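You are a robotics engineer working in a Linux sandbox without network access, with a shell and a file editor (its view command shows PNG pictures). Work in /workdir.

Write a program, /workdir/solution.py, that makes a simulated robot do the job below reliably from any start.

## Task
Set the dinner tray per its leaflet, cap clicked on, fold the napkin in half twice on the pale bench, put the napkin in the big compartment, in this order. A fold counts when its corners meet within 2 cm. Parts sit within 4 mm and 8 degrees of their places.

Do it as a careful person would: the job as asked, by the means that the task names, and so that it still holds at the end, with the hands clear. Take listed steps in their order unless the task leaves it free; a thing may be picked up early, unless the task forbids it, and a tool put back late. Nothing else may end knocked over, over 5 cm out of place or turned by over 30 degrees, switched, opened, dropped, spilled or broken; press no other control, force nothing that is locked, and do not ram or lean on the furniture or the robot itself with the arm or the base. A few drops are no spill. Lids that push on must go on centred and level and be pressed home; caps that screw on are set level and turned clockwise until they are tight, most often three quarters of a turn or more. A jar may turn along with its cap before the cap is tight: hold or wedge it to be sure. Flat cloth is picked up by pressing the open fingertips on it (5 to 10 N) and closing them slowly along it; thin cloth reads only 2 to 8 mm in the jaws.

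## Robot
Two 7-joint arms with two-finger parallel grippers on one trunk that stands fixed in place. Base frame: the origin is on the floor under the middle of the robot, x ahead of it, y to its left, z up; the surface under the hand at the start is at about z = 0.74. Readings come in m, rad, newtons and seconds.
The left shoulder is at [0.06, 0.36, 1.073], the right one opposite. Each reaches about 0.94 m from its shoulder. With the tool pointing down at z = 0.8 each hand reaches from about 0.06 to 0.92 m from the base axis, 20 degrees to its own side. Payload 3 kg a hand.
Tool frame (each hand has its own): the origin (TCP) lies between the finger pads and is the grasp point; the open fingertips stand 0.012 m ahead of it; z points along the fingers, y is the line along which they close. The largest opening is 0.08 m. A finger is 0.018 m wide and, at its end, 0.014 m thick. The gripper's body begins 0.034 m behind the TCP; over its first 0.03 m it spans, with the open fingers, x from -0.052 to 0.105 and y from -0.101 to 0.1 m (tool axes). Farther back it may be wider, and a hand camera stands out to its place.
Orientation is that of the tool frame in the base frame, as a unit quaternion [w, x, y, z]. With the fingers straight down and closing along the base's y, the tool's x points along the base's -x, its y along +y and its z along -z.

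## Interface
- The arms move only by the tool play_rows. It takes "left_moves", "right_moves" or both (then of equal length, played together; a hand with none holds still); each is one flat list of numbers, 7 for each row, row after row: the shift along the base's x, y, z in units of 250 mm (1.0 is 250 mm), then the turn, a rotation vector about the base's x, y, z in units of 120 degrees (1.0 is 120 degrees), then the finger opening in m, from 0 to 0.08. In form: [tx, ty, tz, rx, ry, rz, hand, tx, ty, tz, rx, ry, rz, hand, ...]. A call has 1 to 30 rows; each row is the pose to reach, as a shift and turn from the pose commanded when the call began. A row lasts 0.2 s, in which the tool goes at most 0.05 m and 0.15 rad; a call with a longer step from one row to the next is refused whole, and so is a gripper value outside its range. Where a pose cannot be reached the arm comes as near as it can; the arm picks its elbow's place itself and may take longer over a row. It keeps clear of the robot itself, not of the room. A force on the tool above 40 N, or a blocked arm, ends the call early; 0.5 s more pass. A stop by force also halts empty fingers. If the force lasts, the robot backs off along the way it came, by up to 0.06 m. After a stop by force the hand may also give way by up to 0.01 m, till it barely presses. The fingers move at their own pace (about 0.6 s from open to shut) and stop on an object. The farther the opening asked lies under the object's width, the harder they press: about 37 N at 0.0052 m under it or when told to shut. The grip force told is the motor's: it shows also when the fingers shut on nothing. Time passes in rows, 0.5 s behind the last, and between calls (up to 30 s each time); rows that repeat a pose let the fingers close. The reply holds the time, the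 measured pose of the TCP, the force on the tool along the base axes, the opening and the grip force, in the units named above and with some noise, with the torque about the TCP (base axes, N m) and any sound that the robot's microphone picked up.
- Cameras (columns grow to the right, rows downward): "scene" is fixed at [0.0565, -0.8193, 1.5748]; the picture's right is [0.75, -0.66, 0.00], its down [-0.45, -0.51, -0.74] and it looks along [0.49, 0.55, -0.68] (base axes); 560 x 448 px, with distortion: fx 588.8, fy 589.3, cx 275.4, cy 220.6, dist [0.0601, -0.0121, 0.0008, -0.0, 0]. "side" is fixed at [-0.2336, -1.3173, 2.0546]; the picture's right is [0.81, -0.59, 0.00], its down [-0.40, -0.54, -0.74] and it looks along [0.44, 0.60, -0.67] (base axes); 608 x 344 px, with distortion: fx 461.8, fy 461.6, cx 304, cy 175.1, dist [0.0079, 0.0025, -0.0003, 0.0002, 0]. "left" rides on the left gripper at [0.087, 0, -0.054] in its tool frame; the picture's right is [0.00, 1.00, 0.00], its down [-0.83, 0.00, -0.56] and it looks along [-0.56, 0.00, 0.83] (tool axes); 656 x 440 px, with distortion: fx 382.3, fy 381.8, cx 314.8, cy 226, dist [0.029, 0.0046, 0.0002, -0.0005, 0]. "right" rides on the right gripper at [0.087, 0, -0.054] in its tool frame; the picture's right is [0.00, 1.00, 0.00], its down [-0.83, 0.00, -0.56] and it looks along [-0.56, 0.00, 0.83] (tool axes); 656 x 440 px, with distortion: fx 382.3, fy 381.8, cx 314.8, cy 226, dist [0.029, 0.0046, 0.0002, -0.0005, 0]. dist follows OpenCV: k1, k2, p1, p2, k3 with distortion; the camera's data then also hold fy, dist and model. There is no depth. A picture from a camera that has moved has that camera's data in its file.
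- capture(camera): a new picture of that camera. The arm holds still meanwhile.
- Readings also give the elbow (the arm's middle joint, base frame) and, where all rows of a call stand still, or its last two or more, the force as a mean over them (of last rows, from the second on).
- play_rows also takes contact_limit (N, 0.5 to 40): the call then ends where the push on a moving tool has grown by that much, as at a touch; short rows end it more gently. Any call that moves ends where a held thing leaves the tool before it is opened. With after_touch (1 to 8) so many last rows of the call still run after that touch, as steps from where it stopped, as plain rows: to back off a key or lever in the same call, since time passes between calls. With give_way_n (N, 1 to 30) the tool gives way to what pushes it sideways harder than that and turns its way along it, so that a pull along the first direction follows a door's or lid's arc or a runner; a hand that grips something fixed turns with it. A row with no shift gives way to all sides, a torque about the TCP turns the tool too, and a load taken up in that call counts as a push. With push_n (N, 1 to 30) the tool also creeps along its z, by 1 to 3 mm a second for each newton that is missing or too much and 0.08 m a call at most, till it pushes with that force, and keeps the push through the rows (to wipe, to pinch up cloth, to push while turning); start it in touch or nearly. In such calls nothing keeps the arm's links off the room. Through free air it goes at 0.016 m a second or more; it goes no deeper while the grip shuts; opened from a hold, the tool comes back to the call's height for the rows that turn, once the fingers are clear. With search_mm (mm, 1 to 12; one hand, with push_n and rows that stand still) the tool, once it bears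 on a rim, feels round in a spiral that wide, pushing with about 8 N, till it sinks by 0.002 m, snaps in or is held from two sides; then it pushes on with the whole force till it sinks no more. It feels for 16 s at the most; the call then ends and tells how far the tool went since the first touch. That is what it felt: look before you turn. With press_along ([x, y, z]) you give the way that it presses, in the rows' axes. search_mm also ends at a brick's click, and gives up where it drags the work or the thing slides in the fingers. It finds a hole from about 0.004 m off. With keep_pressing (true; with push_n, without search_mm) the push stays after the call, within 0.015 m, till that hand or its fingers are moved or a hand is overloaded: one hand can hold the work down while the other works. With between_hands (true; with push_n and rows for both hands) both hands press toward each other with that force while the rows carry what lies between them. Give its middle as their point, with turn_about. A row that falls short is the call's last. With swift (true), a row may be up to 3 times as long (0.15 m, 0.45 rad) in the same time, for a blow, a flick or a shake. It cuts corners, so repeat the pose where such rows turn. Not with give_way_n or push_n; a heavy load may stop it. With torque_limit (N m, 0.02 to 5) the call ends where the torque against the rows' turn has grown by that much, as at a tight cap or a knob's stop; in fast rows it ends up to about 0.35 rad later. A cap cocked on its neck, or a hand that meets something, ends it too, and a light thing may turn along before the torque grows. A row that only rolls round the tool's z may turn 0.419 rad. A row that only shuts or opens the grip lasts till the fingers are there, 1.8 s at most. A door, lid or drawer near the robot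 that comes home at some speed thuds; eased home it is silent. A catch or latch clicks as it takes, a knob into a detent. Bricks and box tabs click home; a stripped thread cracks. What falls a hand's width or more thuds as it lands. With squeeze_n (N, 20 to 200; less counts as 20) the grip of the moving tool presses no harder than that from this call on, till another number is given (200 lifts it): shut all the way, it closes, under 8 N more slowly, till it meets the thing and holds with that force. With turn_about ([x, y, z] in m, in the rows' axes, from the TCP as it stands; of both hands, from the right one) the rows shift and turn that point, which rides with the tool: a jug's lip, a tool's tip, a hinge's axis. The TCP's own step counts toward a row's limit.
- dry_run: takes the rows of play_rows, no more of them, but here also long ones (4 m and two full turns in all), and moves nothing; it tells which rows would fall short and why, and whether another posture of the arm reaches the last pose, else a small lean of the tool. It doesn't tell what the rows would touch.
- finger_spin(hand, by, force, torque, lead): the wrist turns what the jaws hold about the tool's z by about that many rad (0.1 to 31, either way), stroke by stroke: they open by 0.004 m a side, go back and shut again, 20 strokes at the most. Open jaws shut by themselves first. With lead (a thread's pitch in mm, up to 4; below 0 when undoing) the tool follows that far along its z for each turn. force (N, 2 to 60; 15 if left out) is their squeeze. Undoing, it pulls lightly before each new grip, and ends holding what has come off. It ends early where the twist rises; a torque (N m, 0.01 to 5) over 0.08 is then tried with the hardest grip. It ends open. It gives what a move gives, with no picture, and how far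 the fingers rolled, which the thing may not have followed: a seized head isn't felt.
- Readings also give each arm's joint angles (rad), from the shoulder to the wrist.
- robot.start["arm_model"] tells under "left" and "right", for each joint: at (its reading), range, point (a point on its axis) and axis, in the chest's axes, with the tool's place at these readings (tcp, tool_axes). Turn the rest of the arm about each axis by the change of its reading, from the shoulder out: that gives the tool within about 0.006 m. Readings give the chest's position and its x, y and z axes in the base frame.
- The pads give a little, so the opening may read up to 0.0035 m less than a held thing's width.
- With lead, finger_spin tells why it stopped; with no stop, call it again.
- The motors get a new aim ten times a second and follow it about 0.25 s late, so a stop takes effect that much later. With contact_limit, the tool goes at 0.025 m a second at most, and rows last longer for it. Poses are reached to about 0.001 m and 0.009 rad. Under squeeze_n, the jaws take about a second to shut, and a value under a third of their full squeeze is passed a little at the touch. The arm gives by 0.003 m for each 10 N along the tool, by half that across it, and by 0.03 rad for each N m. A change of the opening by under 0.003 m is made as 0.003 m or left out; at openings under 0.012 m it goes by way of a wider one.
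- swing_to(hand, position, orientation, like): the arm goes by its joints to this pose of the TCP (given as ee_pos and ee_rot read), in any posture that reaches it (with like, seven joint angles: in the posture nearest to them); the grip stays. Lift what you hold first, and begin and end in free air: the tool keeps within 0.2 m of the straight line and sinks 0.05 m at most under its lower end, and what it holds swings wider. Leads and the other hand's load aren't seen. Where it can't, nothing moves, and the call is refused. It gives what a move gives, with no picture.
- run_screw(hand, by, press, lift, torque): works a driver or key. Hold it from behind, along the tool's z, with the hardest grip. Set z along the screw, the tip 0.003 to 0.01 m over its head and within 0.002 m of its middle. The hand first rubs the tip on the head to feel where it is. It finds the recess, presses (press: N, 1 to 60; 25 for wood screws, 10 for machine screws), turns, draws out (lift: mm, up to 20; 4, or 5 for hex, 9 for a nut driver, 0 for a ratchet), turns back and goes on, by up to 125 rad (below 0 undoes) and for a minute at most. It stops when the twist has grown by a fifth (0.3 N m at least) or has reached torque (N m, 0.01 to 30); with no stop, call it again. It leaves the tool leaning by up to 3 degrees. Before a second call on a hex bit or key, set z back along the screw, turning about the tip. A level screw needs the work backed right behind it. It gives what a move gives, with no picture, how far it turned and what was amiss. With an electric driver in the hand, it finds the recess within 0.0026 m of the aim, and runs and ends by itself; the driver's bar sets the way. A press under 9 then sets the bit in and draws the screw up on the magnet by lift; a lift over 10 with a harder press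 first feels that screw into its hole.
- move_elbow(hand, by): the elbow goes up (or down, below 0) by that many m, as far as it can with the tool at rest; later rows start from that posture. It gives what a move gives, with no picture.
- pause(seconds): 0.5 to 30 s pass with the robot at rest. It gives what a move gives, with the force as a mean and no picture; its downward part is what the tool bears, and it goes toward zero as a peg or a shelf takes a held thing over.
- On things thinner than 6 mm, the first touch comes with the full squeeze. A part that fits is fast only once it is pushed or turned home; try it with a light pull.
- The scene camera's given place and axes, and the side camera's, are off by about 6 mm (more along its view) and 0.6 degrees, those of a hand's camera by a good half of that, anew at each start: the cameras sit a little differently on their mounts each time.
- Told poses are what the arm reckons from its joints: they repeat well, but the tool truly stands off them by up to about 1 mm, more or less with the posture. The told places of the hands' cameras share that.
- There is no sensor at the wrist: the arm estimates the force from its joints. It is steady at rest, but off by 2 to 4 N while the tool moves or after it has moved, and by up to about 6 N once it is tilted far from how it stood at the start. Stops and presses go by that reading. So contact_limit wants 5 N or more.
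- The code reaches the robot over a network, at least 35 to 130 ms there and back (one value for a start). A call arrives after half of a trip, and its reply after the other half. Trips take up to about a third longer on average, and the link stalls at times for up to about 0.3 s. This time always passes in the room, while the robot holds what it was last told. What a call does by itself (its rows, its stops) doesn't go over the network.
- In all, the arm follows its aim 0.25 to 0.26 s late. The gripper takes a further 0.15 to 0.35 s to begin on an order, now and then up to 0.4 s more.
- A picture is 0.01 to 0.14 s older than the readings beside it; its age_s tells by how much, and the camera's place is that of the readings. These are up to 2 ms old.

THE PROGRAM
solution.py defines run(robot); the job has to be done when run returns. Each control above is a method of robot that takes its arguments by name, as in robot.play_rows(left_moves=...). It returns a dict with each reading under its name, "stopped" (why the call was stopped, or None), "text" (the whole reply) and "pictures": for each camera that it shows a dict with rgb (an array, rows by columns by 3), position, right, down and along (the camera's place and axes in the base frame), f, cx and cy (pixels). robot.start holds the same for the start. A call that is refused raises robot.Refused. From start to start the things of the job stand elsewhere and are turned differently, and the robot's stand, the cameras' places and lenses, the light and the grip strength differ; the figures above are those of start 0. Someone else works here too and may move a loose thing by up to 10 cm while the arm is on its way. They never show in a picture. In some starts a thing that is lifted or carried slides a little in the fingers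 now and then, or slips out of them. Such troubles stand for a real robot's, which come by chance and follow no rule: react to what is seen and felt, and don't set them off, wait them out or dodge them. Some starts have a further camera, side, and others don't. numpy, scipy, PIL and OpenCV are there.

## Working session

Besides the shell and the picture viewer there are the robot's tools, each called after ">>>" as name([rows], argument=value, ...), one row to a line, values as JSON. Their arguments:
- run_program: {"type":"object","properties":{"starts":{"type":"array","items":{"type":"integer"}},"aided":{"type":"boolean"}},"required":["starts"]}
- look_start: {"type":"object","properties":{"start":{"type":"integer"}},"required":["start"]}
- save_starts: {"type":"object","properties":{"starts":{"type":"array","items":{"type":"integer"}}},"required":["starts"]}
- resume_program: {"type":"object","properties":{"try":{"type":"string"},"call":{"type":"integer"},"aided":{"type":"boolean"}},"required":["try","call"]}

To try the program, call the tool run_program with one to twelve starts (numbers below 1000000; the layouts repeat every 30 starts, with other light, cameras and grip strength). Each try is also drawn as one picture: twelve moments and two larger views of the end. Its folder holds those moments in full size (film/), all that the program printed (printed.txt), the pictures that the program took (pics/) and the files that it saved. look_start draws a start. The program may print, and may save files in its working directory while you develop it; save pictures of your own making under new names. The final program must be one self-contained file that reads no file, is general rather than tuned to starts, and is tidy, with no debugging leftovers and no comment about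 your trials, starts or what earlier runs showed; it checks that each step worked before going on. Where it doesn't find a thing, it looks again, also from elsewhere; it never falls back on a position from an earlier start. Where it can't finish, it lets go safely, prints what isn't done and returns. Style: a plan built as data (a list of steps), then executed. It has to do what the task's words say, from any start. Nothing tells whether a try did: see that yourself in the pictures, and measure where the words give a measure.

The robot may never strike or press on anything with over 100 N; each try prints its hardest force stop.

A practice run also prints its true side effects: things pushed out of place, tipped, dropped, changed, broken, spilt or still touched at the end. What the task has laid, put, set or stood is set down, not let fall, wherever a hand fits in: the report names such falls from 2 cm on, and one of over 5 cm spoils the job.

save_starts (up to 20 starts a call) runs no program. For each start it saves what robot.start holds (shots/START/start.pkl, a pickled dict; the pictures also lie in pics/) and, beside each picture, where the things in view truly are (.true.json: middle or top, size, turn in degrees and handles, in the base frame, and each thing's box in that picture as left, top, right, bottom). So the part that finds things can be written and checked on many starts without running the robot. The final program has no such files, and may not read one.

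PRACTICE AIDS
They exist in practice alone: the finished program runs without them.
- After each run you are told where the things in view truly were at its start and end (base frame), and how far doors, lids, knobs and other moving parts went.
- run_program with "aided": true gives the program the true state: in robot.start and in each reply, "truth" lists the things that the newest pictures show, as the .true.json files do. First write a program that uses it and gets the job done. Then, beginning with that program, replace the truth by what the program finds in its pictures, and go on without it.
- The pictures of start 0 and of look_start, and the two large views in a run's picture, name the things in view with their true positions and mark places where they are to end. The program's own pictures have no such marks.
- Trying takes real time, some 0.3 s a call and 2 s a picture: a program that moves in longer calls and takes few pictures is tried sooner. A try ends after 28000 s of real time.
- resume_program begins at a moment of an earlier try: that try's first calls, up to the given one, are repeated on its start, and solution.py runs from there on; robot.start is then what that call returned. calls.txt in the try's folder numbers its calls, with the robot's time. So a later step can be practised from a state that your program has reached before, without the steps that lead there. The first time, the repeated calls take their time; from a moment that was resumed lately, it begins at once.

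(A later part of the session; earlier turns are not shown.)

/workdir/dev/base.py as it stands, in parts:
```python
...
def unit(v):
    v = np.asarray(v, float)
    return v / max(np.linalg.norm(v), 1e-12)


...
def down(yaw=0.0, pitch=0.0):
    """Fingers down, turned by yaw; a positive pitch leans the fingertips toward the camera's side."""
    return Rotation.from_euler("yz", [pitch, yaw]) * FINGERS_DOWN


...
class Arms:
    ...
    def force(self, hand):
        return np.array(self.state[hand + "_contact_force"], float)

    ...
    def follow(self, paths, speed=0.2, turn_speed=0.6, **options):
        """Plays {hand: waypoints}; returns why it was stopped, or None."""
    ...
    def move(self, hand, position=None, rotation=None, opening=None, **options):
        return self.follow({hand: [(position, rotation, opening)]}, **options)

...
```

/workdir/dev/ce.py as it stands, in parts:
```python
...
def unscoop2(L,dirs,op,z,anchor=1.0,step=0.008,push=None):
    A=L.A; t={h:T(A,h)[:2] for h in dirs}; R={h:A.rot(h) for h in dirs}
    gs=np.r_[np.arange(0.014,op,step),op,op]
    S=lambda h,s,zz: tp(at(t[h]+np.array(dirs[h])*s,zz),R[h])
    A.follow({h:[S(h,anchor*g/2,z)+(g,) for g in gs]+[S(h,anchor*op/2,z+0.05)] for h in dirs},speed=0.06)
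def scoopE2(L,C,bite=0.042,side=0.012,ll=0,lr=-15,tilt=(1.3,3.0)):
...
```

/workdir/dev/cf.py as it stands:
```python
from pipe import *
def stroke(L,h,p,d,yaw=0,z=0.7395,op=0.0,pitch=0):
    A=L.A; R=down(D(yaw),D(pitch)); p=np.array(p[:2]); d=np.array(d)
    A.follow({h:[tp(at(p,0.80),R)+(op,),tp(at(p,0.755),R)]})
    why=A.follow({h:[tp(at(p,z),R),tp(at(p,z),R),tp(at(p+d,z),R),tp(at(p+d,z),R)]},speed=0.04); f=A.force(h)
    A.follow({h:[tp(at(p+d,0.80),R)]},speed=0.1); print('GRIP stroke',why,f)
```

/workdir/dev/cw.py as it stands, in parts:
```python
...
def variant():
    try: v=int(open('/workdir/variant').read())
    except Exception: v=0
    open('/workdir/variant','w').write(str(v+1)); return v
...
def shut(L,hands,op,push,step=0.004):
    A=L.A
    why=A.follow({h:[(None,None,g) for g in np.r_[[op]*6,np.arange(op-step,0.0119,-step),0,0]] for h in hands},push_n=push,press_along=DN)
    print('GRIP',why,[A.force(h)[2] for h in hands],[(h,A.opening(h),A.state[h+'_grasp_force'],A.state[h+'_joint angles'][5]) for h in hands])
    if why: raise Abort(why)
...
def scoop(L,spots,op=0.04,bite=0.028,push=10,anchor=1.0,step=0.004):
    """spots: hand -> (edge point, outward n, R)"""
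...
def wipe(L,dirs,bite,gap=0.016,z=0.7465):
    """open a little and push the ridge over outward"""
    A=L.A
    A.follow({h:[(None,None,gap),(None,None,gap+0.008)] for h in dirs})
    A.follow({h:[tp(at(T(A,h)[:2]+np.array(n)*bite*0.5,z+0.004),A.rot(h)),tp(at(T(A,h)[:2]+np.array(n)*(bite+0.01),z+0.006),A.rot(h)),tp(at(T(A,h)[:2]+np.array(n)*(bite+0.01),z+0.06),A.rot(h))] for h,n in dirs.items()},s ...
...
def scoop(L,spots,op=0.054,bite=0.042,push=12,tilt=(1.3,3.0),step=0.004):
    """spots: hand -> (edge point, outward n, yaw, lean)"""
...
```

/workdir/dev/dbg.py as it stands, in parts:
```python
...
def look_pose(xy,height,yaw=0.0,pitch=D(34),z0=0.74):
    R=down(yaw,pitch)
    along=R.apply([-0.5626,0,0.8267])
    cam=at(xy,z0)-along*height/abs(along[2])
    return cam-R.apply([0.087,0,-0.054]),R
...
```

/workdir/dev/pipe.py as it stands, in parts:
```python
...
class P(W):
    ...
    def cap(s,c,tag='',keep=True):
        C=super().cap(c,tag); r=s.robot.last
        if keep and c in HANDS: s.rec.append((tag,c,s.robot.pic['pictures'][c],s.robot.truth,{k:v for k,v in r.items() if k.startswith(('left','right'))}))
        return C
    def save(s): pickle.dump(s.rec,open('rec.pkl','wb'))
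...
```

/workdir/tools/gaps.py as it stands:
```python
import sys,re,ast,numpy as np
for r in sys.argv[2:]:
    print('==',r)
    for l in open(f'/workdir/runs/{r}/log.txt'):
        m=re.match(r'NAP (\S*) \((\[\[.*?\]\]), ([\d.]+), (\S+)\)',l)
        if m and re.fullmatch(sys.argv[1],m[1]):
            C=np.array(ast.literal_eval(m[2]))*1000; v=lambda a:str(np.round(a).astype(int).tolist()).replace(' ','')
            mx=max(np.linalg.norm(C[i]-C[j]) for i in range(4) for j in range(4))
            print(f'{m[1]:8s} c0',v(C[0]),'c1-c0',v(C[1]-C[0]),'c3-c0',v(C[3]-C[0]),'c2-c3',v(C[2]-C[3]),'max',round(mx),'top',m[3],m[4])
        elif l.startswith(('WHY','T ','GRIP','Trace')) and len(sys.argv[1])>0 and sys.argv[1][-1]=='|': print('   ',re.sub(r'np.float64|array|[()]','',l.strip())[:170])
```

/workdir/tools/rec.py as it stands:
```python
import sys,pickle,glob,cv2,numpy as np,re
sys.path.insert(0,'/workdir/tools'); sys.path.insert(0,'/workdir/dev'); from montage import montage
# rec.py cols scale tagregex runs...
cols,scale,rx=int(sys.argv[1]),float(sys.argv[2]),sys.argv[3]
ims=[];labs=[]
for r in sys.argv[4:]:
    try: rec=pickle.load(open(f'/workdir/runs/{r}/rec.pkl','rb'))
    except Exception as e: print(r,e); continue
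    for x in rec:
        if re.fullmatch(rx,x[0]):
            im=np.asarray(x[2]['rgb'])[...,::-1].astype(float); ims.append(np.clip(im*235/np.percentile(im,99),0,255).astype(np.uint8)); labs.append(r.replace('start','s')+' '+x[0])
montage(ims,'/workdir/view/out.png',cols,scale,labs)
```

View /workdir/view/out.png

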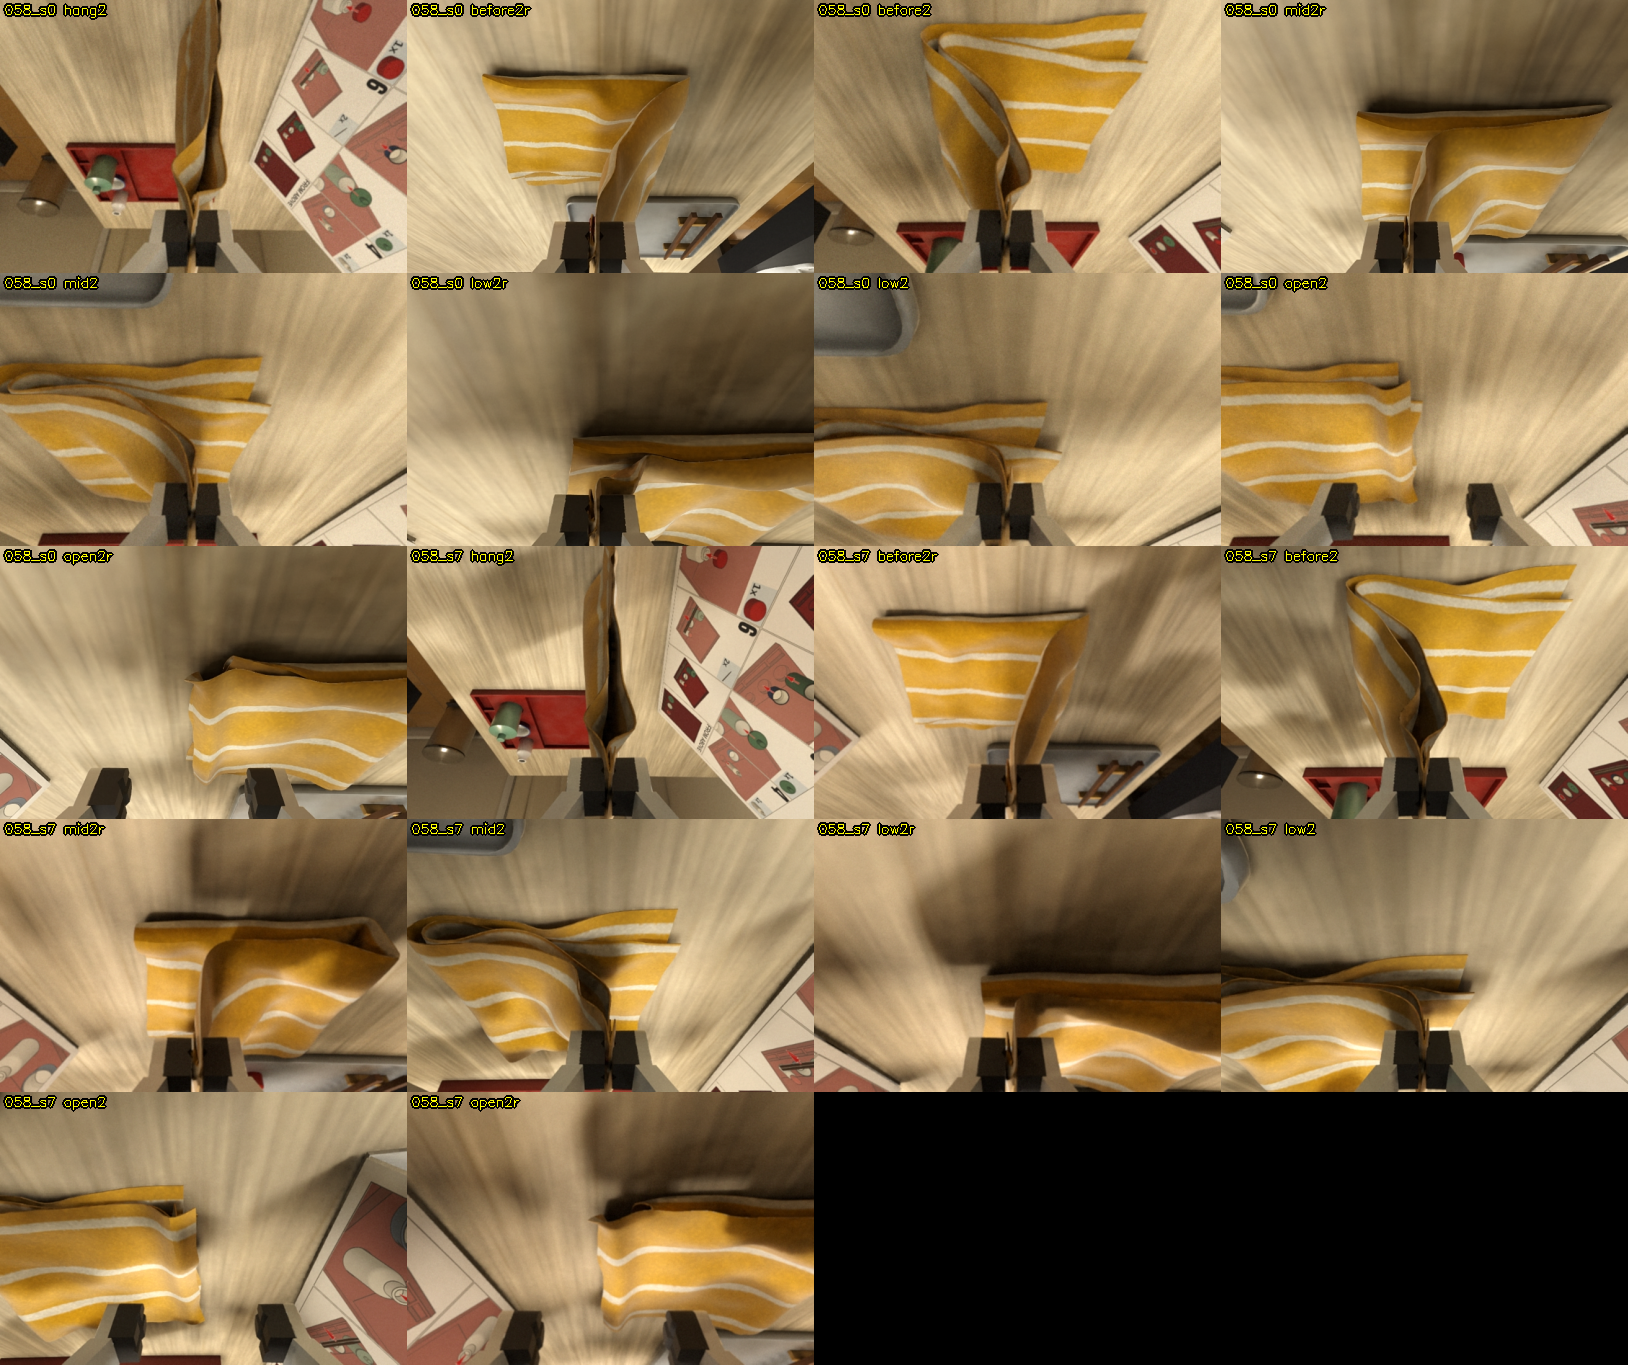

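```bash
cd /workdir
grep -B1 "NAP hang2 " runs/058_start{0,7,8}/log.txt | grep capture
cat > solution.py <<'EOF'
import sys; sys.path.insert(0,'/workdir/dev')
from cf import *
def run(robot):
    L=P(robot); A=L.A; x0=0.645; y=-0.17
    d=T(A,'left')-T(A,'right'); w=np.linalg.norm(d[:2])
    def Q(x,z,dy=0,a=90,dz=0):
        q=duo([x,y+dy,z],D(a),w,-90,90,-14,-14)
        return {h:(p+[0,0,dz/2 if h=='left' else -dz/2],R) for h,(p,R) in q.items()}
    V={'base':(0.1,[Q(x0,1.025),Q(x0-0.05,0.995),Q(x0-0.19,0.895)]),
       'moving':(0.1,[Q(x0-0.06,1.02),Q(x0-0.2,0.895)]),
       'fast':(0.24,[Q(x0-0.06,1.02),Q(x0-0.2,0.895)]),
       'slow':(0.04,[Q(x0-0.06,1.02),Q(x0-0.2,0.895)]),
       'lowleft':(0.1,[Q(x0,1.05,dz=-0.015),Q(x0-0.06,1.02,dz=-0.015),Q(x0-0.2,0.895)]),
       'lowright':(0.1,[Q(x0,1.05,dz=0.015),Q(x0-0.06,1.02,dz=0.015),Q(x0-0.2,0.895)]),
       'toleft':(0.1,[Q(x0,1.05,-0.03),Q(x0-0.06,1.02,-0.015),Q(x0-0.2,0.895,0.01)]),
       'toright':(0.1,[Q(x0,1.05,0.03),Q(x0-0.06,1.02,0.015),Q(x0-0.2,0.895,-0.01)]),
       'base2':(0.1,[Q(x0,1.025),Q(x0-0.05,0.995),Q(x0-0.19,0.895)])}
    try:
        for k,(s,path) in V.items():
            L.go(*path,speed=s); L.cap('left',k)
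            L.go(Q(x0-0.06,1.03),Q(x0-0.02,1.06),Q(x0,1.05),speed=0.15); L.cap('scene','h')
    except Abort as e: print('WHY abort',e)
    finally: L.save()
EOF
```

```text
runs/058_start0/log.txt-  #79 capture {'camera': 'left'} rt=1.4
runs/058_start7/log.txt-  #79 capture {'camera': 'left'} rt=1.6
runs/058_start8/log.txt-  #79 capture {'camera': 'left'} rt=1.2
```

>>> resume_program(try="058_start0", call=79, aided=true)

```text
start 0: the program ran to its end; ended at 236 s after 37 calls; force stops 0; side effects: dn napkin is still touched; picture: runs/062_start0/film.png
truly, at the start (base frame, m): tea cup middle [0.459, 0.168, 0.78], turned -90.0 degrees; dipping dish middle [0.459, 0.086, 0.757], turned -90.0 degrees; vinegar flask middle [0.459, 0.01, 0.779], turned -90.0 degrees; tea cup lid middle [0.537, 0.128, 0.758], turned -90.0 degrees; walnut chopstick middle [0.37, 0.088, 0.759], turned -90.0 degrees; walnut chopstick middle [0.404, 0.088, 0.759], turned -90.0 degrees; flask cap middle [0.537, 0.038, 0.754], turned -90.0 degrees; napkin middle [0.672, 0.264, 0.757], its own corners [[0.613, 0.327, 0.741], [0.594, 0.187, 0.741], [0.751, 0.198, 0.741], [0.734, 0.344, 0.741]], 25% lying open; pale bench top [0.696, -0.25, 0.74], turned -90.0 degrees; big compartment top [0.576, -0.525, 0.745], turned -90.0 degrees; bamboo peg middle [0.597, 0.525, 0.791], turned -90.0 degrees; bamboo peg middle [0.553, 0.525, 0.791], turned -90.0 degrees; bamboo peg middle [0.509, 0.525, 0.791], turned -90.0 degrees; chopstick cup middle [0.686, 0.548, 0.79], turned -90.0 degrees; bamboo peg middle [0.597, 0.57, 0.791], turned -90.0 degrees; bamboo peg middle [0.465, 0.525, 0.791], turned -90.0 degrees
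truly, at the end (base frame, m): tea cup middle [0.428, -0.45, 0.781], turned -89.0 degrees; dipping dish middle [0.429, -0.526, 0.758], turned -50.0 degrees; vinegar flask middle [0.428, -0.6, 0.78], turned -45.0 degrees; tea cup lid middle [0.427, -0.449, 0.825], turned -120.0 degrees; walnut chopstick middle [0.37, 0.088, 0.759], turned -90.0 degrees; walnut chopstick middle [0.404, 0.088, 0.759], turned -90.0 degrees; flask cap middle [0.537, 0.038, 0.754], turned -90.0 degrees; napkin middle [0.645, -0.159, 0.922], its own corners [[0.68, -0.084, 0.765], [0.7, -0.096, 0.775], [0.645, -0.102, 1.047], [0.646, -0.093, 1.048]], 7% lying open; pale bench top [0.696, -0.25, 0.74], turned -90.0 degrees; big compartment top [0.576, -0.525, 0.745], turned -90.0 degrees; dinner tray leaflet middle [0.873, -0.265, 0.873], turned -94.0 degrees; grey prep tray middle [0.462, 0.088, 0.748], turned -90.0 degrees
```

>>> resume_program(try="058_start8", call=79, aided=true)

```text
start 8: the program ran to its end; ended at 239 s after 37 calls; force stops 0; side effects: dn napkin is still touched; picture: runs/063_start8/film.png
truly, at the start (base frame, m): tea cup middle [0.448, 0.187, 0.78], turned -91.0 degrees; dipping dish middle [0.447, 0.105, 0.757], turned -91.0 degrees; vinegar flask middle [0.447, 0.029, 0.779], turned -91.0 degrees; tea cup lid middle [0.526, 0.146, 0.758], turned -91.0 degrees; walnut chopstick middle [0.358, 0.108, 0.759], turned -91.0 degrees; walnut chopstick middle [0.392, 0.108, 0.759], turned -91.0 degrees; flask cap middle [0.525, 0.056, 0.754], turned -91.0 degrees; napkin middle [0.672, 0.265, 0.757], its own corners [[0.613, 0.327, 0.741], [0.594, 0.187, 0.741], [0.751, 0.199, 0.741], [0.734, 0.344, 0.741]], 25% lying open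; pale bench top [0.696, -0.25, 0.74], turned -90.0 degrees; big compartment top [0.576, -0.525, 0.745], turned -90.0 degrees; grey prep tray middle [0.45, 0.107, 0.748], turned -91.0 degrees; dinner tray leaflet middle [0.857, -0.216, 0.873], turned -100.0 degrees; bamboo peg middle [0.509, 0.525, 0.791], turned -90.0 degrees; bamboo peg middle [0.465, 0.525, 0.791], turned -90.0 degrees; bamboo peg middle [0.553, 0.525, 0.791], turned -90.0 degrees; bamboo peg middle [0.597, 0.525, 0.791], turned -90.0 degrees
truly, at the end (base frame, m): tea cup middle [0.428, -0.45, 0.781], turned -90.0 degrees; dipping dish middle [0.429, -0.525, 0.758], turned -51.0 degrees; vinegar flask middle [0.428, -0.601, 0.78], turned -46.0 degrees; tea cup lid middle [0.428, -0.45, 0.825], turned -121.0 degrees; walnut chopstick middle [0.358, 0.108, 0.759], turned -91.0 degrees; walnut chopstick middle [0.392, 0.108, 0.759], turned -91.0 degrees; flask cap middle [0.525, 0.056, 0.754], turned -91.0 degrees; napkin middle [0.646, -0.159, 0.922], its own corners [[0.682, -0.08, 0.769], [0.703, -0.095, 0.772], [0.645, -0.099, 1.046], [0.646, -0.095, 1.049]], 7% lying open; pale bench top [0.696, -0.25, 0.74], turned -90.0 degrees; big compartment top [0.576, -0.525, 0.745], turned -90.0 degrees; dinner tray leaflet middle [0.857, -0.216, 0.873], turned -100.0 degrees; grey prep tray middle [0.45, 0.107, 0.748], turned -91.0 degrees
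```

```bash
cd /workdir; python3 tools/gaps.py '.+' 062_start0 063_start8 | cut -c1-90
```

```text
== 062_start0
base     c0 [634,-71,742] c1-c0 [9,-30,10] c3-c0 [-178,-21,152] c2-c3 [-1,-9,-2] max 235 t
h        c0 [704,-91,770] c1-c0 [4,8,9] c3-c0 [-58,0,278] c2-c3 [0,-9,-1] max 284 top 1.06
moving   c0 [594,-70,742] c1-c0 [10,-20,6] c3-c0 [-147,-22,152] c2-c3 [-1,-9,-1] max 215 t
h        c0 [667,-78,763] c1-c0 [11,0,10] c3-c0 [-21,-13,284] c2-c3 [-1,-9,-1] max 285 top
fast     c0 [611,-63,743] c1-c0 [-1,-14,9] c3-c0 [-166,-29,151] c2-c3 [0,-9,-1] max 227 to
h        c0 [701,-76,772] c1-c0 [7,0,10] c3-c0 [-55,-16,277] c2-c3 [0,-9,-1] max 283 top 1
slow     c0 [597,-74,742] c1-c0 [-1,-12,8] c3-c0 [-151,-18,151] c2-c3 [-1,-9,-1] max 215 t
h        c0 [676,-81,765] c1-c0 [8,2,10] c3-c0 [-30,-11,284] c2-c3 [0,-9,-1] max 286 top 1
lowleft  c0 [614,-117,743] c1-c0 [8,-18,6] c3-c0 [-168,24,150] c2-c3 [0,-9,-2] max 231 top
h        c0 [700,-84,769] c1-c0 [9,-3,9] c3-c0 [-53,-8,279] c2-c3 [-1,-9,-1] max 284 top 1
lowright c0 [574,-55,744] c1-c0 [19,-48,-3] c3-c0 [-128,-38,149] c2-c3 [0,-9,-1] max 212 t
h        c0 [664,-71,765] c1-c0 [14,-4,10] c3-c0 [-18,-20,283] c2-c3 [-1,-9,-2] max 284 to
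toleft   c0 [594,-89,741] c1-c0 [10,-22,26] c3-c0 [-148,7,153] c2-c3 [0,-10,-1] max 213 to
h        c0 [674,-82,765] c1-c0 [11,-1,10] c3-c0 [-29,-11,284] c2-c3 [0,-9,-1] max 286 top
toright  c0 [572,-47,742] c1-c0 [39,-89,-1] c3-c0 [-126,-56,152] c2-c3 [0,-9,-2] max 227 t
h        c0 [672,-72,765] c1-c0 [15,-8,9] c3-c0 [-25,-21,282] c2-c3 [-1,-9,-1] max 284 top
base2    c0 [633,-64,744] c1-c0 [19,-105,-3] c3-c0 [-177,-28,149] c2-c3 [-1,-9,-1] max 260
h        c0 [678,-85,765] c1-c0 [21,-13,9] c3-c0 [-32,-8,283] c2-c3 [-1,-9,-1] max 285 top
== 063_start8
base     c0 [629,-68,744] c1-c0 [0,-10,1] c3-c0 [-173,-26,150] c2-c3 [-1,-4,-3] max 230 to
h        c0 [654,-69,770] c1-c0 [9,-7,1] c3-c0 [-8,-24,280] c2-c3 [0,-4,-3] max 281 top 1.
moving   c0 [597,-66,741] c1-c0 [7,-14,3] c3-c0 [-151,-28,153] c2-c3 [0,-4,-3] max 218 top
h        c0 [651,-72,769] c1-c0 [12,-5,1] c3-c0 [-4,-22,280] c2-c3 [-1,-4,-3] max 281 top 
fast     c0 [606,-64,741] c1-c0 [4,-13,3] c3-c0 [-161,-30,153] c2-c3 [0,-4,-3] max 224 top
h        c0 [654,-73,769] c1-c0 [12,-7,2] c3-c0 [-7,-21,280] c2-c3 [-1,-4,-3] max 281 top 
slow     c0 [585,-60,742] c1-c0 [16,-17,4] c3-c0 [-138,-34,151] c2-c3 [-1,-4,-3] max 214 t
h        c0 [628,-64,769] c1-c0 [6,-9,2] c3-c0 [18,-30,280] c2-c3 [0,-4,-3] max 282 top 1.
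lowleft  c0 [616,-113,741] c1-c0 [2,-7,9] c3-c0 [-170,19,153] c2-c3 [0,-4,-3] max 229 top 
h        c0 [661,-74,769] c1-c0 [-1,2,3] c3-c0 [-14,-20,280] c2-c3 [-1,-4,-2] max 281 top 
lowright c0 [567,-48,741] c1-c0 [36,-81,0] c3-c0 [-121,-47,153] c2-c3 [0,-3,-3] max 222 to
h        c0 [664,-78,767] c1-c0 [20,-8,4] c3-c0 [-19,-17,282] c2-c3 [0,-4,-2] max 283 top 
toleft   c0 [598,-87,744] c1-c0 [3,-114,-3] c3-c0 [-151,3,149] c2-c3 [0,-4,-3] max 246 top
h        c0 [693,-82,769] c1-c0 [23,-21,5] c3-c0 [-47,-13,280] c2-c3 [0,-4,-3] max 284 top
toright  c0 [568,-52,743] c1-c0 [37,-99,-2] c3-c0 [-122,-53,150] c2-c3 [0,-4,-3] max 225 t
h        c0 [674,-74,768] c1-c0 [23,-14,4] c3-c0 [-28,-21,281] c2-c3 [0,-4,-3] max 283 top
base2    c0 [643,-71,742] c1-c0 [16,-103,-1] c3-c0 [-187,-23,152] c2-c3 [0,-4,-3] max 266 
h        c0 [687,-81,769] c1-c0 [20,-14,4] c3-c0 [-41,-14,280] c2-c3 [-1,-4,-3] max 283 to
```

```bash
cd /workdir
cat >> dev/cf.py <<'EOF'
def classic(L,C,far,free,zr=0.755,ahead=0.02,pitch=0,anchor=1,op=0.06,step=0.008,xc=None,lift=(0,0.05)):
    A=L.A
    d=T(A,'left')-T(A,'right'); a=math.atan2(d[1],d[0]); w=np.linalg.norm(d[:2]); m=(T(A,'left')+T(A,'right'))/2; y=m[1]
    def Q(x,z,p=0,pl=-14,pr=-14,a=D(90),g=None):
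        q=duo([x,y,z],a,w,-90,90,pl,pr); r=Rotation.from_rotvec([0,-D(p),0])
        return {h:tp(v[0]+v[1].apply([0,0,TIP]),r*v[1])+(g,) for h,v in q.items()}
    x=C[free,0].mean()
    if xc:
        L.go(Q(m[0],0.77,0,0,-15,a),Q(m[0],0.82),Q(xc+0.02,0.885),speed=0.08); C=L.cap('left','dragged'); x=C[free,0].mean()
        L.go(Q(x+0.12,0.87),Q(x+0.075,0.835,pitch/2),speed=0.08)
    else: L.go(Q(m[0],0.77,0,0,-15,a),Q(m[0]-0.04,0.81),Q(x+0.16,0.85),Q(x+0.085,0.825,pitch/2),speed=0.08)
    C=L.cap('left','mid2'); y+=C[free,1].mean()-C[far,1].mean(); x=C[free,0].mean()+ahead
    L.go(Q(x+0.015,max(zr,0.785),pitch),Q(x,zr,pitch),speed=0.06); L.cap('left','down2')
    gs=np.r_[np.arange(0.014,op,step),op,op]
    L.go(*[Q(x+anchor*g/2*math.cos(D(pitch)),zr+abs(g/2*math.sin(D(pitch))),pitch,g=g) for g in gs],speed=0.25); L.cap('left','open2')
    x+=anchor*op/2
    L.go(Q(x+lift[0],zr+lift[1],pitch),Q(x+lift[0],zr+0.1),speed=0.1); L.cap('left','up2')
    L.go({'left':tp([0.45,0.15,1.0],down(D(-90)))})
    A.move('right',*look_pose((x+0.05,y),0.28,D(0)),0.08)
    return L.cap('right','fold2')
EOF
cat > solution.py <<'EOF'
import sys; sys.path.insert(0,'/workdir/dev')
from cf import *
def run(robot):
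    L=P(robot); A=L.A; v=variant()
    try:
        C=L.cap('right','fold1')
        far,free=scoopE2(L,C); print('T scooped at',L.robot.n)
        classic(L,C,far,free,xc=0.62,**[dict(zr=0.755,anchor=1,lift=(-0.02,0.05)),dict(zr=0.78,anchor=0,step=0.1),dict(zr=0.765,anchor=0,pitch=30,step=0.1,op=0.04),dict(zr=0.765,anchor=0,pitch=-30,step=0.1,op=0.04)][v])
    except Abort as e: print('WHY abort',e)
    finally: L.save()
EOF
echo 0 > variant
```

```text
(no output)
```

>>> resume_program(try="058_start8", call=70, aided=true)

```text
start 8: the program ran to its end; ended at 188 s after 20 calls; force stops 0; side effects: none; picture: runs/064_start8/film.png
truly, at the start (base frame, m): tea cup middle [0.448, 0.187, 0.78], turned -91.0 degrees; dipping dish middle [0.447, 0.105, 0.757], turned -91.0 degrees; vinegar flask middle [0.447, 0.029, 0.779], turned -91.0 degrees; tea cup lid middle [0.526, 0.146, 0.758], turned -91.0 degrees; walnut chopstick middle [0.358, 0.108, 0.759], turned -91.0 degrees; walnut chopstick middle [0.392, 0.108, 0.759], turned -91.0 degrees; flask cap middle [0.525, 0.056, 0.754], turned -91.0 degrees; napkin middle [0.672, 0.265, 0.757], its own corners [[0.613, 0.327, 0.741], [0.594, 0.187, 0.741], [0.751, 0.199, 0.741], [0.734, 0.344, 0.741]], 25% lying open; pale bench top [0.696, -0.25, 0.74], turned -90.0 degrees; big compartment top [0.576, -0.525, 0.745], turned -90.0 degrees; grey prep tray middle [0.45, 0.107, 0.748], turned -91.0 degrees; dinner tray leaflet middle [0.857, -0.216, 0.873], turned -100.0 degrees; bamboo peg middle [0.509, 0.525, 0.791], turned -90.0 degrees; bamboo peg middle [0.465, 0.525, 0.791], turned -90.0 degrees; bamboo peg middle [0.553, 0.525, 0.791], turned -90.0 degrees; bamboo peg middle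 [0.597, 0.525, 0.791], turned -90.0 degrees
truly, at the end (base frame, m): tea cup middle [0.428, -0.45, 0.781], turned -90.0 degrees; dipping dish middle [0.429, -0.525, 0.758], turned -51.0 degrees; vinegar flask middle [0.428, -0.601, 0.78], turned -46.0 degrees; tea cup lid middle [0.428, -0.45, 0.825], turned -121.0 degrees; walnut chopstick middle [0.358, 0.108, 0.759], turned -91.0 degrees; walnut chopstick middle [0.392, 0.108, 0.759], turned -91.0 degrees; flask cap middle [0.525, 0.056, 0.754], turned -91.0 degrees; napkin middle [0.489, -0.18, 0.744], its own corners [[0.418, -0.1, 0.743], [0.424, -0.109, 0.741], [0.421, -0.107, 0.762], [0.412, -0.105, 0.759]], 27% lying open; pale bench top [0.696, -0.25, 0.74], turned -90.0 degrees; big compartment top [0.576, -0.525, 0.745], turned -90.0 degrees; grey prep tray middle [0.45, 0.107, 0.748], turned -91.0 degrees; dinner tray leaflet middle [0.857, -0.216, 0.873], turned -100.0 degrees; dinner tray middle [0.521, -0.525, 0.748], turned -90.0 degrees; bamboo peg middle [0.465, 0.525, 0.791], turned -90.0 degrees; bamboo peg middle [0.509, 0.525, 0.791], turned -90.0 degrees; bamboo peg middle [0.553, 0.525, 0.791], turned -90.0 degrees
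```

>>> resume_program(try="058_start8", call=70, aided=true)

```text
start 8: the program ran to its end; ended at 189 s after 20 calls; force stops 0; side effects: none; picture: runs/065_start8/film.png
truly, at the start (base frame, m): tea cup middle [0.448, 0.187, 0.78], turned -91.0 degrees; dipping dish middle [0.447, 0.105, 0.757], turned -91.0 degrees; vinegar flask middle [0.447, 0.029, 0.779], turned -91.0 degrees; tea cup lid middle [0.526, 0.146, 0.758], turned -91.0 degrees; walnut chopstick middle [0.358, 0.108, 0.759], turned -91.0 degrees; walnut chopstick middle [0.392, 0.108, 0.759], turned -91.0 degrees; flask cap middle [0.525, 0.056, 0.754], turned -91.0 degrees; napkin middle [0.672, 0.265, 0.757], its own corners [[0.613, 0.327, 0.741], [0.594, 0.187, 0.741], [0.751, 0.199, 0.741], [0.734, 0.344, 0.741]], 25% lying open; pale bench top [0.696, -0.25, 0.74], turned -90.0 degrees; big compartment top [0.576, -0.525, 0.745], turned -90.0 degrees; grey prep tray middle [0.45, 0.107, 0.748], turned -91.0 degrees; dinner tray leaflet middle [0.857, -0.216, 0.873], turned -100.0 degrees; bamboo peg middle [0.509, 0.525, 0.791], turned -90.0 degrees; bamboo peg middle [0.465, 0.525, 0.791], turned -90.0 degrees; bamboo peg middle [0.553, 0.525, 0.791], turned -90.0 degrees; bamboo peg middle [0.597, 0.525, 0.791], turned -90.0 degrees
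truly, at the end (base frame, m): tea cup middle [0.428, -0.45, 0.781], turned -90.0 degrees; dipping dish middle [0.429, -0.525, 0.758], turned -51.0 degrees; vinegar flask middle [0.428, -0.601, 0.78], turned -46.0 degrees; tea cup lid middle [0.428, -0.45, 0.825], turned -121.0 degrees; walnut chopstick middle [0.358, 0.108, 0.759], turned -91.0 degrees; walnut chopstick middle [0.392, 0.108, 0.759], turned -91.0 degrees; flask cap middle [0.525, 0.056, 0.754], turned -91.0 degrees; napkin middle [0.485, -0.178, 0.744], its own corners [[0.422, -0.099, 0.743], [0.427, -0.108, 0.741], [0.412, -0.097, 0.757], [0.411, -0.094, 0.758]], 28% lying open; pale bench top [0.696, -0.25, 0.74], turned -90.0 degrees; big compartment top [0.576, -0.525, 0.745], turned -90.0 degrees; grey prep tray middle [0.45, 0.107, 0.748], turned -91.0 degrees; dinner tray leaflet middle [0.857, -0.216, 0.873], turned -100.0 degrees; dinner tray middle [0.521, -0.525, 0.748], turned -90.0 degrees; bamboo peg middle [0.465, 0.525, 0.791], turned -90.0 degrees; bamboo peg middle [0.509, 0.525, 0.791], turned -90.0 degrees; bamboo peg middle [0.553, 0.525, 0.791], turned -90.0 degrees
```

```bash
cd /workdir; python3 tools/gaps.py '.+|' 064_start8 065_start8 | cut -c1-130;  python3 tools/rec.py 4 0.62 'dragged|mid2|down2|open2|up2|fold2' 064_start8 065_start8
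```

```text
== 064_start8
fold1    c0 [311,-114,741] c1-c0 [7,-10,0] c3-c0 [319,0,1] c2-c3 [5,-5,-1] max 324 top 0.757 0.51
    GRIP None ['left', 13.5, 0.0032, 43.1, [ 0.5978, -0.1331,  0.7417], 'right', 11.9, 0.0083, 19.0, [ 0.6007, -0.2526,  0.7433]]
         c0 [320,-110,741] c1-c0 [5,-10,0] c3-c0 [279,-7,4] c2-c3 [0,-4,-4] max 279 top 0.759 0.45
    T rel [[1, 12, -1], [1, 16, 3]] 0.0032
         c0 [320,-110,741] c1-c0 [5,-10,0] c3-c0 [279,-7,4] c2-c3 [0,-4,-4] max 279 top 0.759 0.45
    T scooped at 7
dragged  c0 [421,-100,741] c1-c0 [5,-9,0] c3-c0 [217,-17,134] c2-c3 [-1,-4,-2] max 256 top 0.895 0.35
mid2     c0 [421,-100,741] c1-c0 [5,-9,0] c3-c0 [79,-17,93] c2-c3 [-1,-5,-3] max 123 top 0.853 0.26
down2    c0 [417,-101,742] c1-c0 [7,-9,-1] c3-c0 [28,-1,12] c2-c3 [-1,-4,-2] max 30 top 0.774 0.24
open2    c0 [419,-100,743] c1-c0 [5,-9,-2] c3-c0 [46,-6,5] c2-c3 [-7,-2,-4] max 47 top 0.763 0.24
up2      c0 [418,-100,743] c1-c0 [6,-9,-2] c3-c0 [-6,-5,16] c2-c3 [9,-2,3] max 22 top 0.762 0.27
fold2    c0 [418,-100,743] c1-c0 [6,-9,-2] c3-c0 [-6,-5,16] c2-c3 [9,-2,3] max 22 top 0.762 0.27
== 065_start8
fold1    c0 [311,-114,741] c1-c0 [7,-10,0] c3-c0 [319,0,1] c2-c3 [5,-5,-1] max 324 top 0.757 0.51
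    GRIP None ['left', 12.4, 0.006, 11.2, [ 0.5987, -0.1324,  0.7417], 'right', 11.1, 0.0064, 14.7, [ 0.6005, -0.2533,  0.7432]]
         c0 [320,-110,741] c1-c0 [5,-10,0] c3-c0 [281,-6,4] c2-c3 [0,-4,-4] max 281 top 0.76 0.46
    T rel [[2, 12, -1], [2, 16, 3]] 0.006
         c0 [320,-110,741] c1-c0 [5,-10,0] c3-c0 [281,-6,4] c2-c3 [0,-4,-4] max 281 top 0.76 0.46
    T scooped at 7
dragged  c0 [424,-98,741] c1-c0 [4,-10,0] c3-c0 [214,-18,133] c2-c3 [0,-6,-3] max 253 top 0.895 0.35
mid2     c0 [423,-98,741] c1-c0 [5,-10,0] c3-c0 [80,-18,93] c2-c3 [0,-7,-3] max 124 top 0.854 0.26
down2    c0 [423,-98,741] c1-c0 [5,-10,0] c3-c0 [24,-2,37] c2-c3 [0,-7,-3] max 44 top 0.798 0.23
open2    c0 [422,-99,743] c1-c0 [5,-9,-2] c3-c0 [-11,5,15] c2-c3 [1,-3,-1] max 27 top 0.759 0.28
up2      c0 [422,-99,743] c1-c0 [5,-9,-2] c3-c0 [-11,5,15] c2-c3 [1,-3,-1] max 27 top 0.759 0.28
fold2    c0 [422,-99,743] c1-c0 [5,-9,-2] c3-c0 [-11,5,15] c2-c3 [1,-3,-1] max 27 top 0.759 0.28
```

View /workdir/view/out.png

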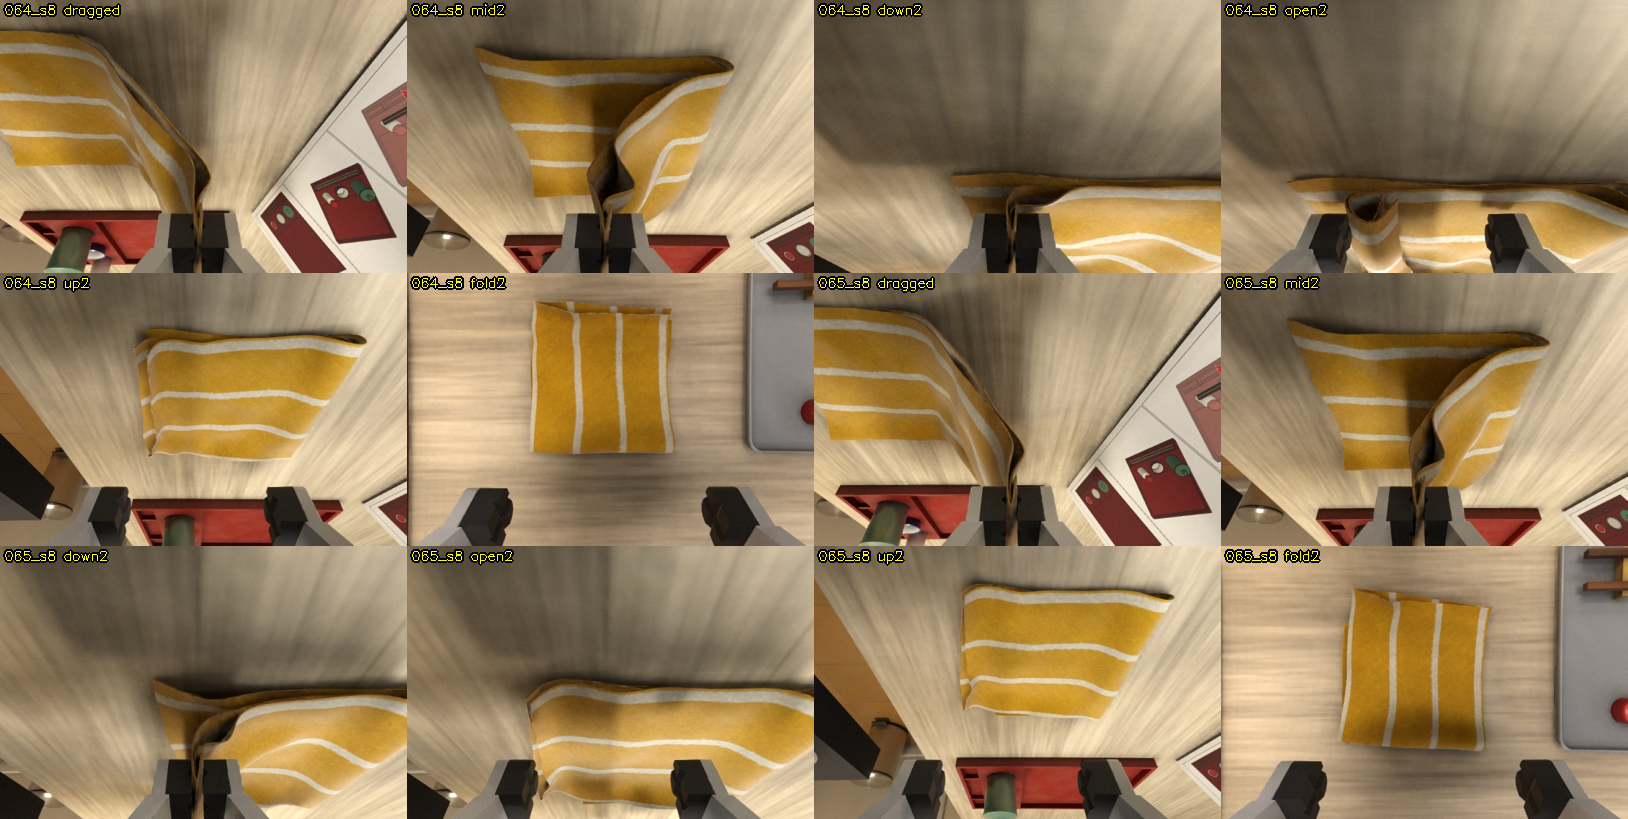

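```bash
cd /workdir
cat >> dev/cf.py <<'EOF'
def classic2(L,C,far,free,zr=0.775,ahead=0.036,op=0.05,xc=0.65,zw=0.751,pat=0.745,y=None):
    A=L.A
    d=T(A,'left')-T(A,'right'); a=math.atan2(d[1],d[0]); w=np.linalg.norm(d[:2]); m=(T(A,'left')+T(A,'right'))/2; y=y or m[1]
    Q=lambda x,z,g=None,pl=-14,pr=-14,a=D(90): {h:v+(g,) for h,v in duo([x,y,z],a,w,-90,90,pl,pr).items()}
    L.go(Q(m[0],0.77,None,0,-15,a),Q(m[0],0.82),Q(xc+0.015,0.895),speed=0.08); C=L.cap('left','dragged'); x=C[free,0].mean()
    L.go(Q(x+0.135,0.875),Q(x+0.085,0.835),speed=0.08)
    C=L.cap('left','mid2'); y+=C[free,1].mean()-C[far,1].mean(); x=C[free,0].mean()
    L.go(Q(x+ahead+0.015,0.795),Q(x+ahead,zr),speed=0.06); L.cap('left','down2')
    L.go(*[Q(x+ahead,zr,op)]*4,speed=0.25); L.cap('left','open2')
    L.go(Q(x+ahead+0.02,zr+0.02),Q(x+0.06,zr+0.02,0),Q(x+0.06,zr,0),Q(x+0.06,zw),Q(x+0.012,zw),Q(x+0.012,pat),Q(x+0.012,pat),speed=0.06)
    print('GRIP',[A.force(h) for h in HANDS])
    L.go(Q(x+0.012,0.83,0.05),speed=0.1); L.cap('left','up2')
    L.go({'left':tp([0.45,0.15,1.0],down(D(-90)))})
    A.move('right',*look_pose((x+0.05,y),0.28,D(0)),0.08)
    return L.cap('right','fold2')
def transferK(L,C,mode='diag',bite=0.055,tilt=(1,2.5),op=0.06,inset=0.022,zc=0.785,zr=0.765,end=(0.625,-0.575),along=0.03):
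    A=L.A; h='right'; O=L.O
    p,K=sorted(O[np.argsort(O[:,1])[:2],:2],key=lambda p:p[0]); u=unit(K-p); n=np.array([u[1],-u[0]]); a=math.atan2(u[1],u[0]); dg=unit(n+u)
    print('T K',K,np.linalg.norm(K-[0.06,-0.36]))
    if mode=='diag':
        op=bite+0.012; yaw=45; A.move(h,at(K-0.03*dg,0.84),down(a+D(yaw)),op); scoop(L,{h:(K,dg,a+D(yaw),0)},op,bite,12,tilt)
    elif mode=='edge':
        op=bite+0.012; yaw=0; A.move(h,at(K-0.03*dg,0.84),down(a),op); scoop(L,{h:(K-along*u,n,a,0)},op,bite,12,tilt)
    else:
        yaw=-45; R=down(a+D(yaw)); g=K-inset*(n+u)
        A.follow({h:[tp(at(g,0.84),R)+(op,),tp(at(g,0.765),R)]}); A.follow({h:[tp(at(g,0.749),R)]},speed=0.06); shut(L,[h],op,11)
    L.cap(h,'held4'); g=T(A,h)[:2]; off=K-g; print('T off',off)
    e=np.array([0.576+0.08,-0.525-0.08])-off
    A.follow({h:[tp(at(g,zc),down(a+D(yaw)))]},speed=0.05); C=L.cap(h,'up4')
    path=[tp(at(p,zc),down(D(yaw+yw))) for p,yw in zip(((0.575,-0.34),(0.57,-0.48),e+(-0.055,0.035)),[-20,-40,-30])]+[tp(at(e,0.775),down(D(yaw))),tp(at(e,zr),down(D(yaw)))]
    A.follow({h:path},speed=0.08); L.cap(h,'dragged4')
    unscoop2(L,{h:{'diag':unit([1,-1]),'edge':(0,-1),'across':(0,0)}[mode]},op,zr)
    A.move(h,*look_pose((0.576,-0.525),0.3,D(90)),0.08)
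    return L.cap(h,'end')
EOF
cat > solution.py <<'EOF'
import sys; sys.path.insert(0,'/workdir/dev')
from cf import *
def run(robot):
    L=P(robot); A=L.A; v=variant()
    try:
        C=L.cap('right','fold1')
        far,free=scoopE2(L,C); print('T scooped at',L.robot.n)
        C=classic2(L,C,far,free); print('T fold2 at',L.robot.n)
        transferK(L,C,['diag','edge','across'][v%3])
    except Abort as e: print('WHY abort',e)
    finally: L.save()
EOF
echo 0 > variant
```

```text
(no output)
```

>>> resume_program(try="058_start8", call=70, aided=true)

```text
start 8: the program ran to its end; ended at 215 s after 33 calls; force stops 0; side effects: none; picture: runs/066_start8/film.png
truly, at the start (base frame, m): tea cup middle [0.448, 0.187, 0.78], turned -91.0 degrees; dipping dish middle [0.447, 0.105, 0.757], turned -91.0 degrees; vinegar flask middle [0.447, 0.029, 0.779], turned -91.0 degrees; tea cup lid middle [0.526, 0.146, 0.758], turned -91.0 degrees; walnut chopstick middle [0.358, 0.108, 0.759], turned -91.0 degrees; walnut chopstick middle [0.392, 0.108, 0.759], turned -91.0 degrees; flask cap middle [0.525, 0.056, 0.754], turned -91.0 degrees; napkin middle [0.672, 0.265, 0.757], its own corners [[0.613, 0.327, 0.741], [0.594, 0.187, 0.741], [0.751, 0.199, 0.741], [0.734, 0.344, 0.741]], 25% lying open; pale bench top [0.696, -0.25, 0.74], turned -90.0 degrees; big compartment top [0.576, -0.525, 0.745], turned -90.0 degrees; grey prep tray middle [0.45, 0.107, 0.748], turned -91.0 degrees; dinner tray leaflet middle [0.857, -0.216, 0.873], turned -100.0 degrees; bamboo peg middle [0.509, 0.525, 0.791], turned -90.0 degrees; bamboo peg middle [0.465, 0.525, 0.791], turned -90.0 degrees; bamboo peg middle [0.553, 0.525, 0.791], turned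 -90.0 degrees; bamboo peg middle [0.597, 0.525, 0.791], turned -90.0 degrees
truly, at the end (base frame, m): tea cup middle [0.428, -0.45, 0.781], turned -90.0 degrees; dipping dish middle [0.429, -0.525, 0.758], turned -51.0 degrees; vinegar flask middle [0.428, -0.601, 0.78], turned -46.0 degrees; tea cup lid middle [0.428, -0.45, 0.825], turned -121.0 degrees; walnut chopstick middle [0.358, 0.108, 0.759], turned -91.0 degrees; walnut chopstick middle [0.392, 0.108, 0.759], turned -91.0 degrees; flask cap middle [0.525, 0.056, 0.754], turned -91.0 degrees; napkin middle [0.593, -0.511, 0.749], its own corners [[0.54, -0.416, 0.746], [0.544, -0.418, 0.746], [0.54, -0.423, 0.757], [0.536, -0.42, 0.756]], 26% lying open; pale bench top [0.696, -0.25, 0.74], turned -90.0 degrees; big compartment top [0.576, -0.525, 0.745], turned -90.0 degrees; dinner tray middle [0.521, -0.525, 0.748], turned -90.0 degrees; grey prep tray middle [0.45, 0.107, 0.748], turned -91.0 degrees; dinner tray leaflet middle [0.857, -0.216, 0.873], turned -100.0 degrees; bamboo peg middle [0.465, 0.525, 0.791], turned -90.0 degrees; bamboo peg middle [0.509, 0.525, 0.791], turned -90.0 degrees; bamboo peg middle [0.553, 0.525, 0.791], turned -90.0 degrees
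```

>>> resume_program(try="058_start0", call=70, aided=true)

```text
start 0: the program ran to its end; ended at 213 s after 33 calls; force stops 0; side effects: none; picture: runs/067_start0/film.png
truly, at the start (base frame, m): tea cup middle [0.459, 0.168, 0.78], turned -90.0 degrees; dipping dish middle [0.459, 0.086, 0.757], turned -90.0 degrees; vinegar flask middle [0.459, 0.01, 0.779], turned -90.0 degrees; tea cup lid middle [0.537, 0.128, 0.758], turned -90.0 degrees; walnut chopstick middle [0.37, 0.088, 0.759], turned -90.0 degrees; walnut chopstick middle [0.404, 0.088, 0.759], turned -90.0 degrees; flask cap middle [0.537, 0.038, 0.754], turned -90.0 degrees; napkin middle [0.672, 0.264, 0.757], its own corners [[0.613, 0.327, 0.741], [0.594, 0.187, 0.741], [0.751, 0.198, 0.741], [0.734, 0.344, 0.741]], 25% lying open; pale bench top [0.696, -0.25, 0.74], turned -90.0 degrees; big compartment top [0.576, -0.525, 0.745], turned -90.0 degrees; bamboo peg middle [0.597, 0.525, 0.791], turned -90.0 degrees; bamboo peg middle [0.553, 0.525, 0.791], turned -90.0 degrees; bamboo peg middle [0.509, 0.525, 0.791], turned -90.0 degrees; chopstick cup middle [0.686, 0.548, 0.79], turned -90.0 degrees; bamboo peg middle [0.597, 0.57, 0.791], turned -90.0 degrees; bamboo peg middle [0.465, 0.525, 0.791], turned -90.0 degrees
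truly, at the end (base frame, m): tea cup middle [0.428, -0.45, 0.781], turned -89.0 degrees; dipping dish middle [0.429, -0.526, 0.758], turned -50.0 degrees; vinegar flask middle [0.428, -0.6, 0.78], turned -45.0 degrees; tea cup lid middle [0.427, -0.449, 0.825], turned -120.0 degrees; walnut chopstick middle [0.37, 0.088, 0.759], turned -90.0 degrees; walnut chopstick middle [0.404, 0.088, 0.759], turned -90.0 degrees; flask cap middle [0.537, 0.038, 0.754], turned -90.0 degrees; napkin middle [0.591, -0.511, 0.75], its own corners [[0.525, -0.425, 0.747], [0.528, -0.43, 0.746], [0.527, -0.427, 0.755], [0.523, -0.425, 0.754]], 26% lying open; pale bench top [0.696, -0.25, 0.74], turned -90.0 degrees; big compartment top [0.576, -0.525, 0.745], turned -90.0 degrees; dinner tray middle [0.521, -0.525, 0.748], turned -90.0 degrees; grey prep tray middle [0.462, 0.088, 0.748], turned -90.0 degrees; dinner tray leaflet middle [0.873, -0.265, 0.873], turned -94.0 degrees
```

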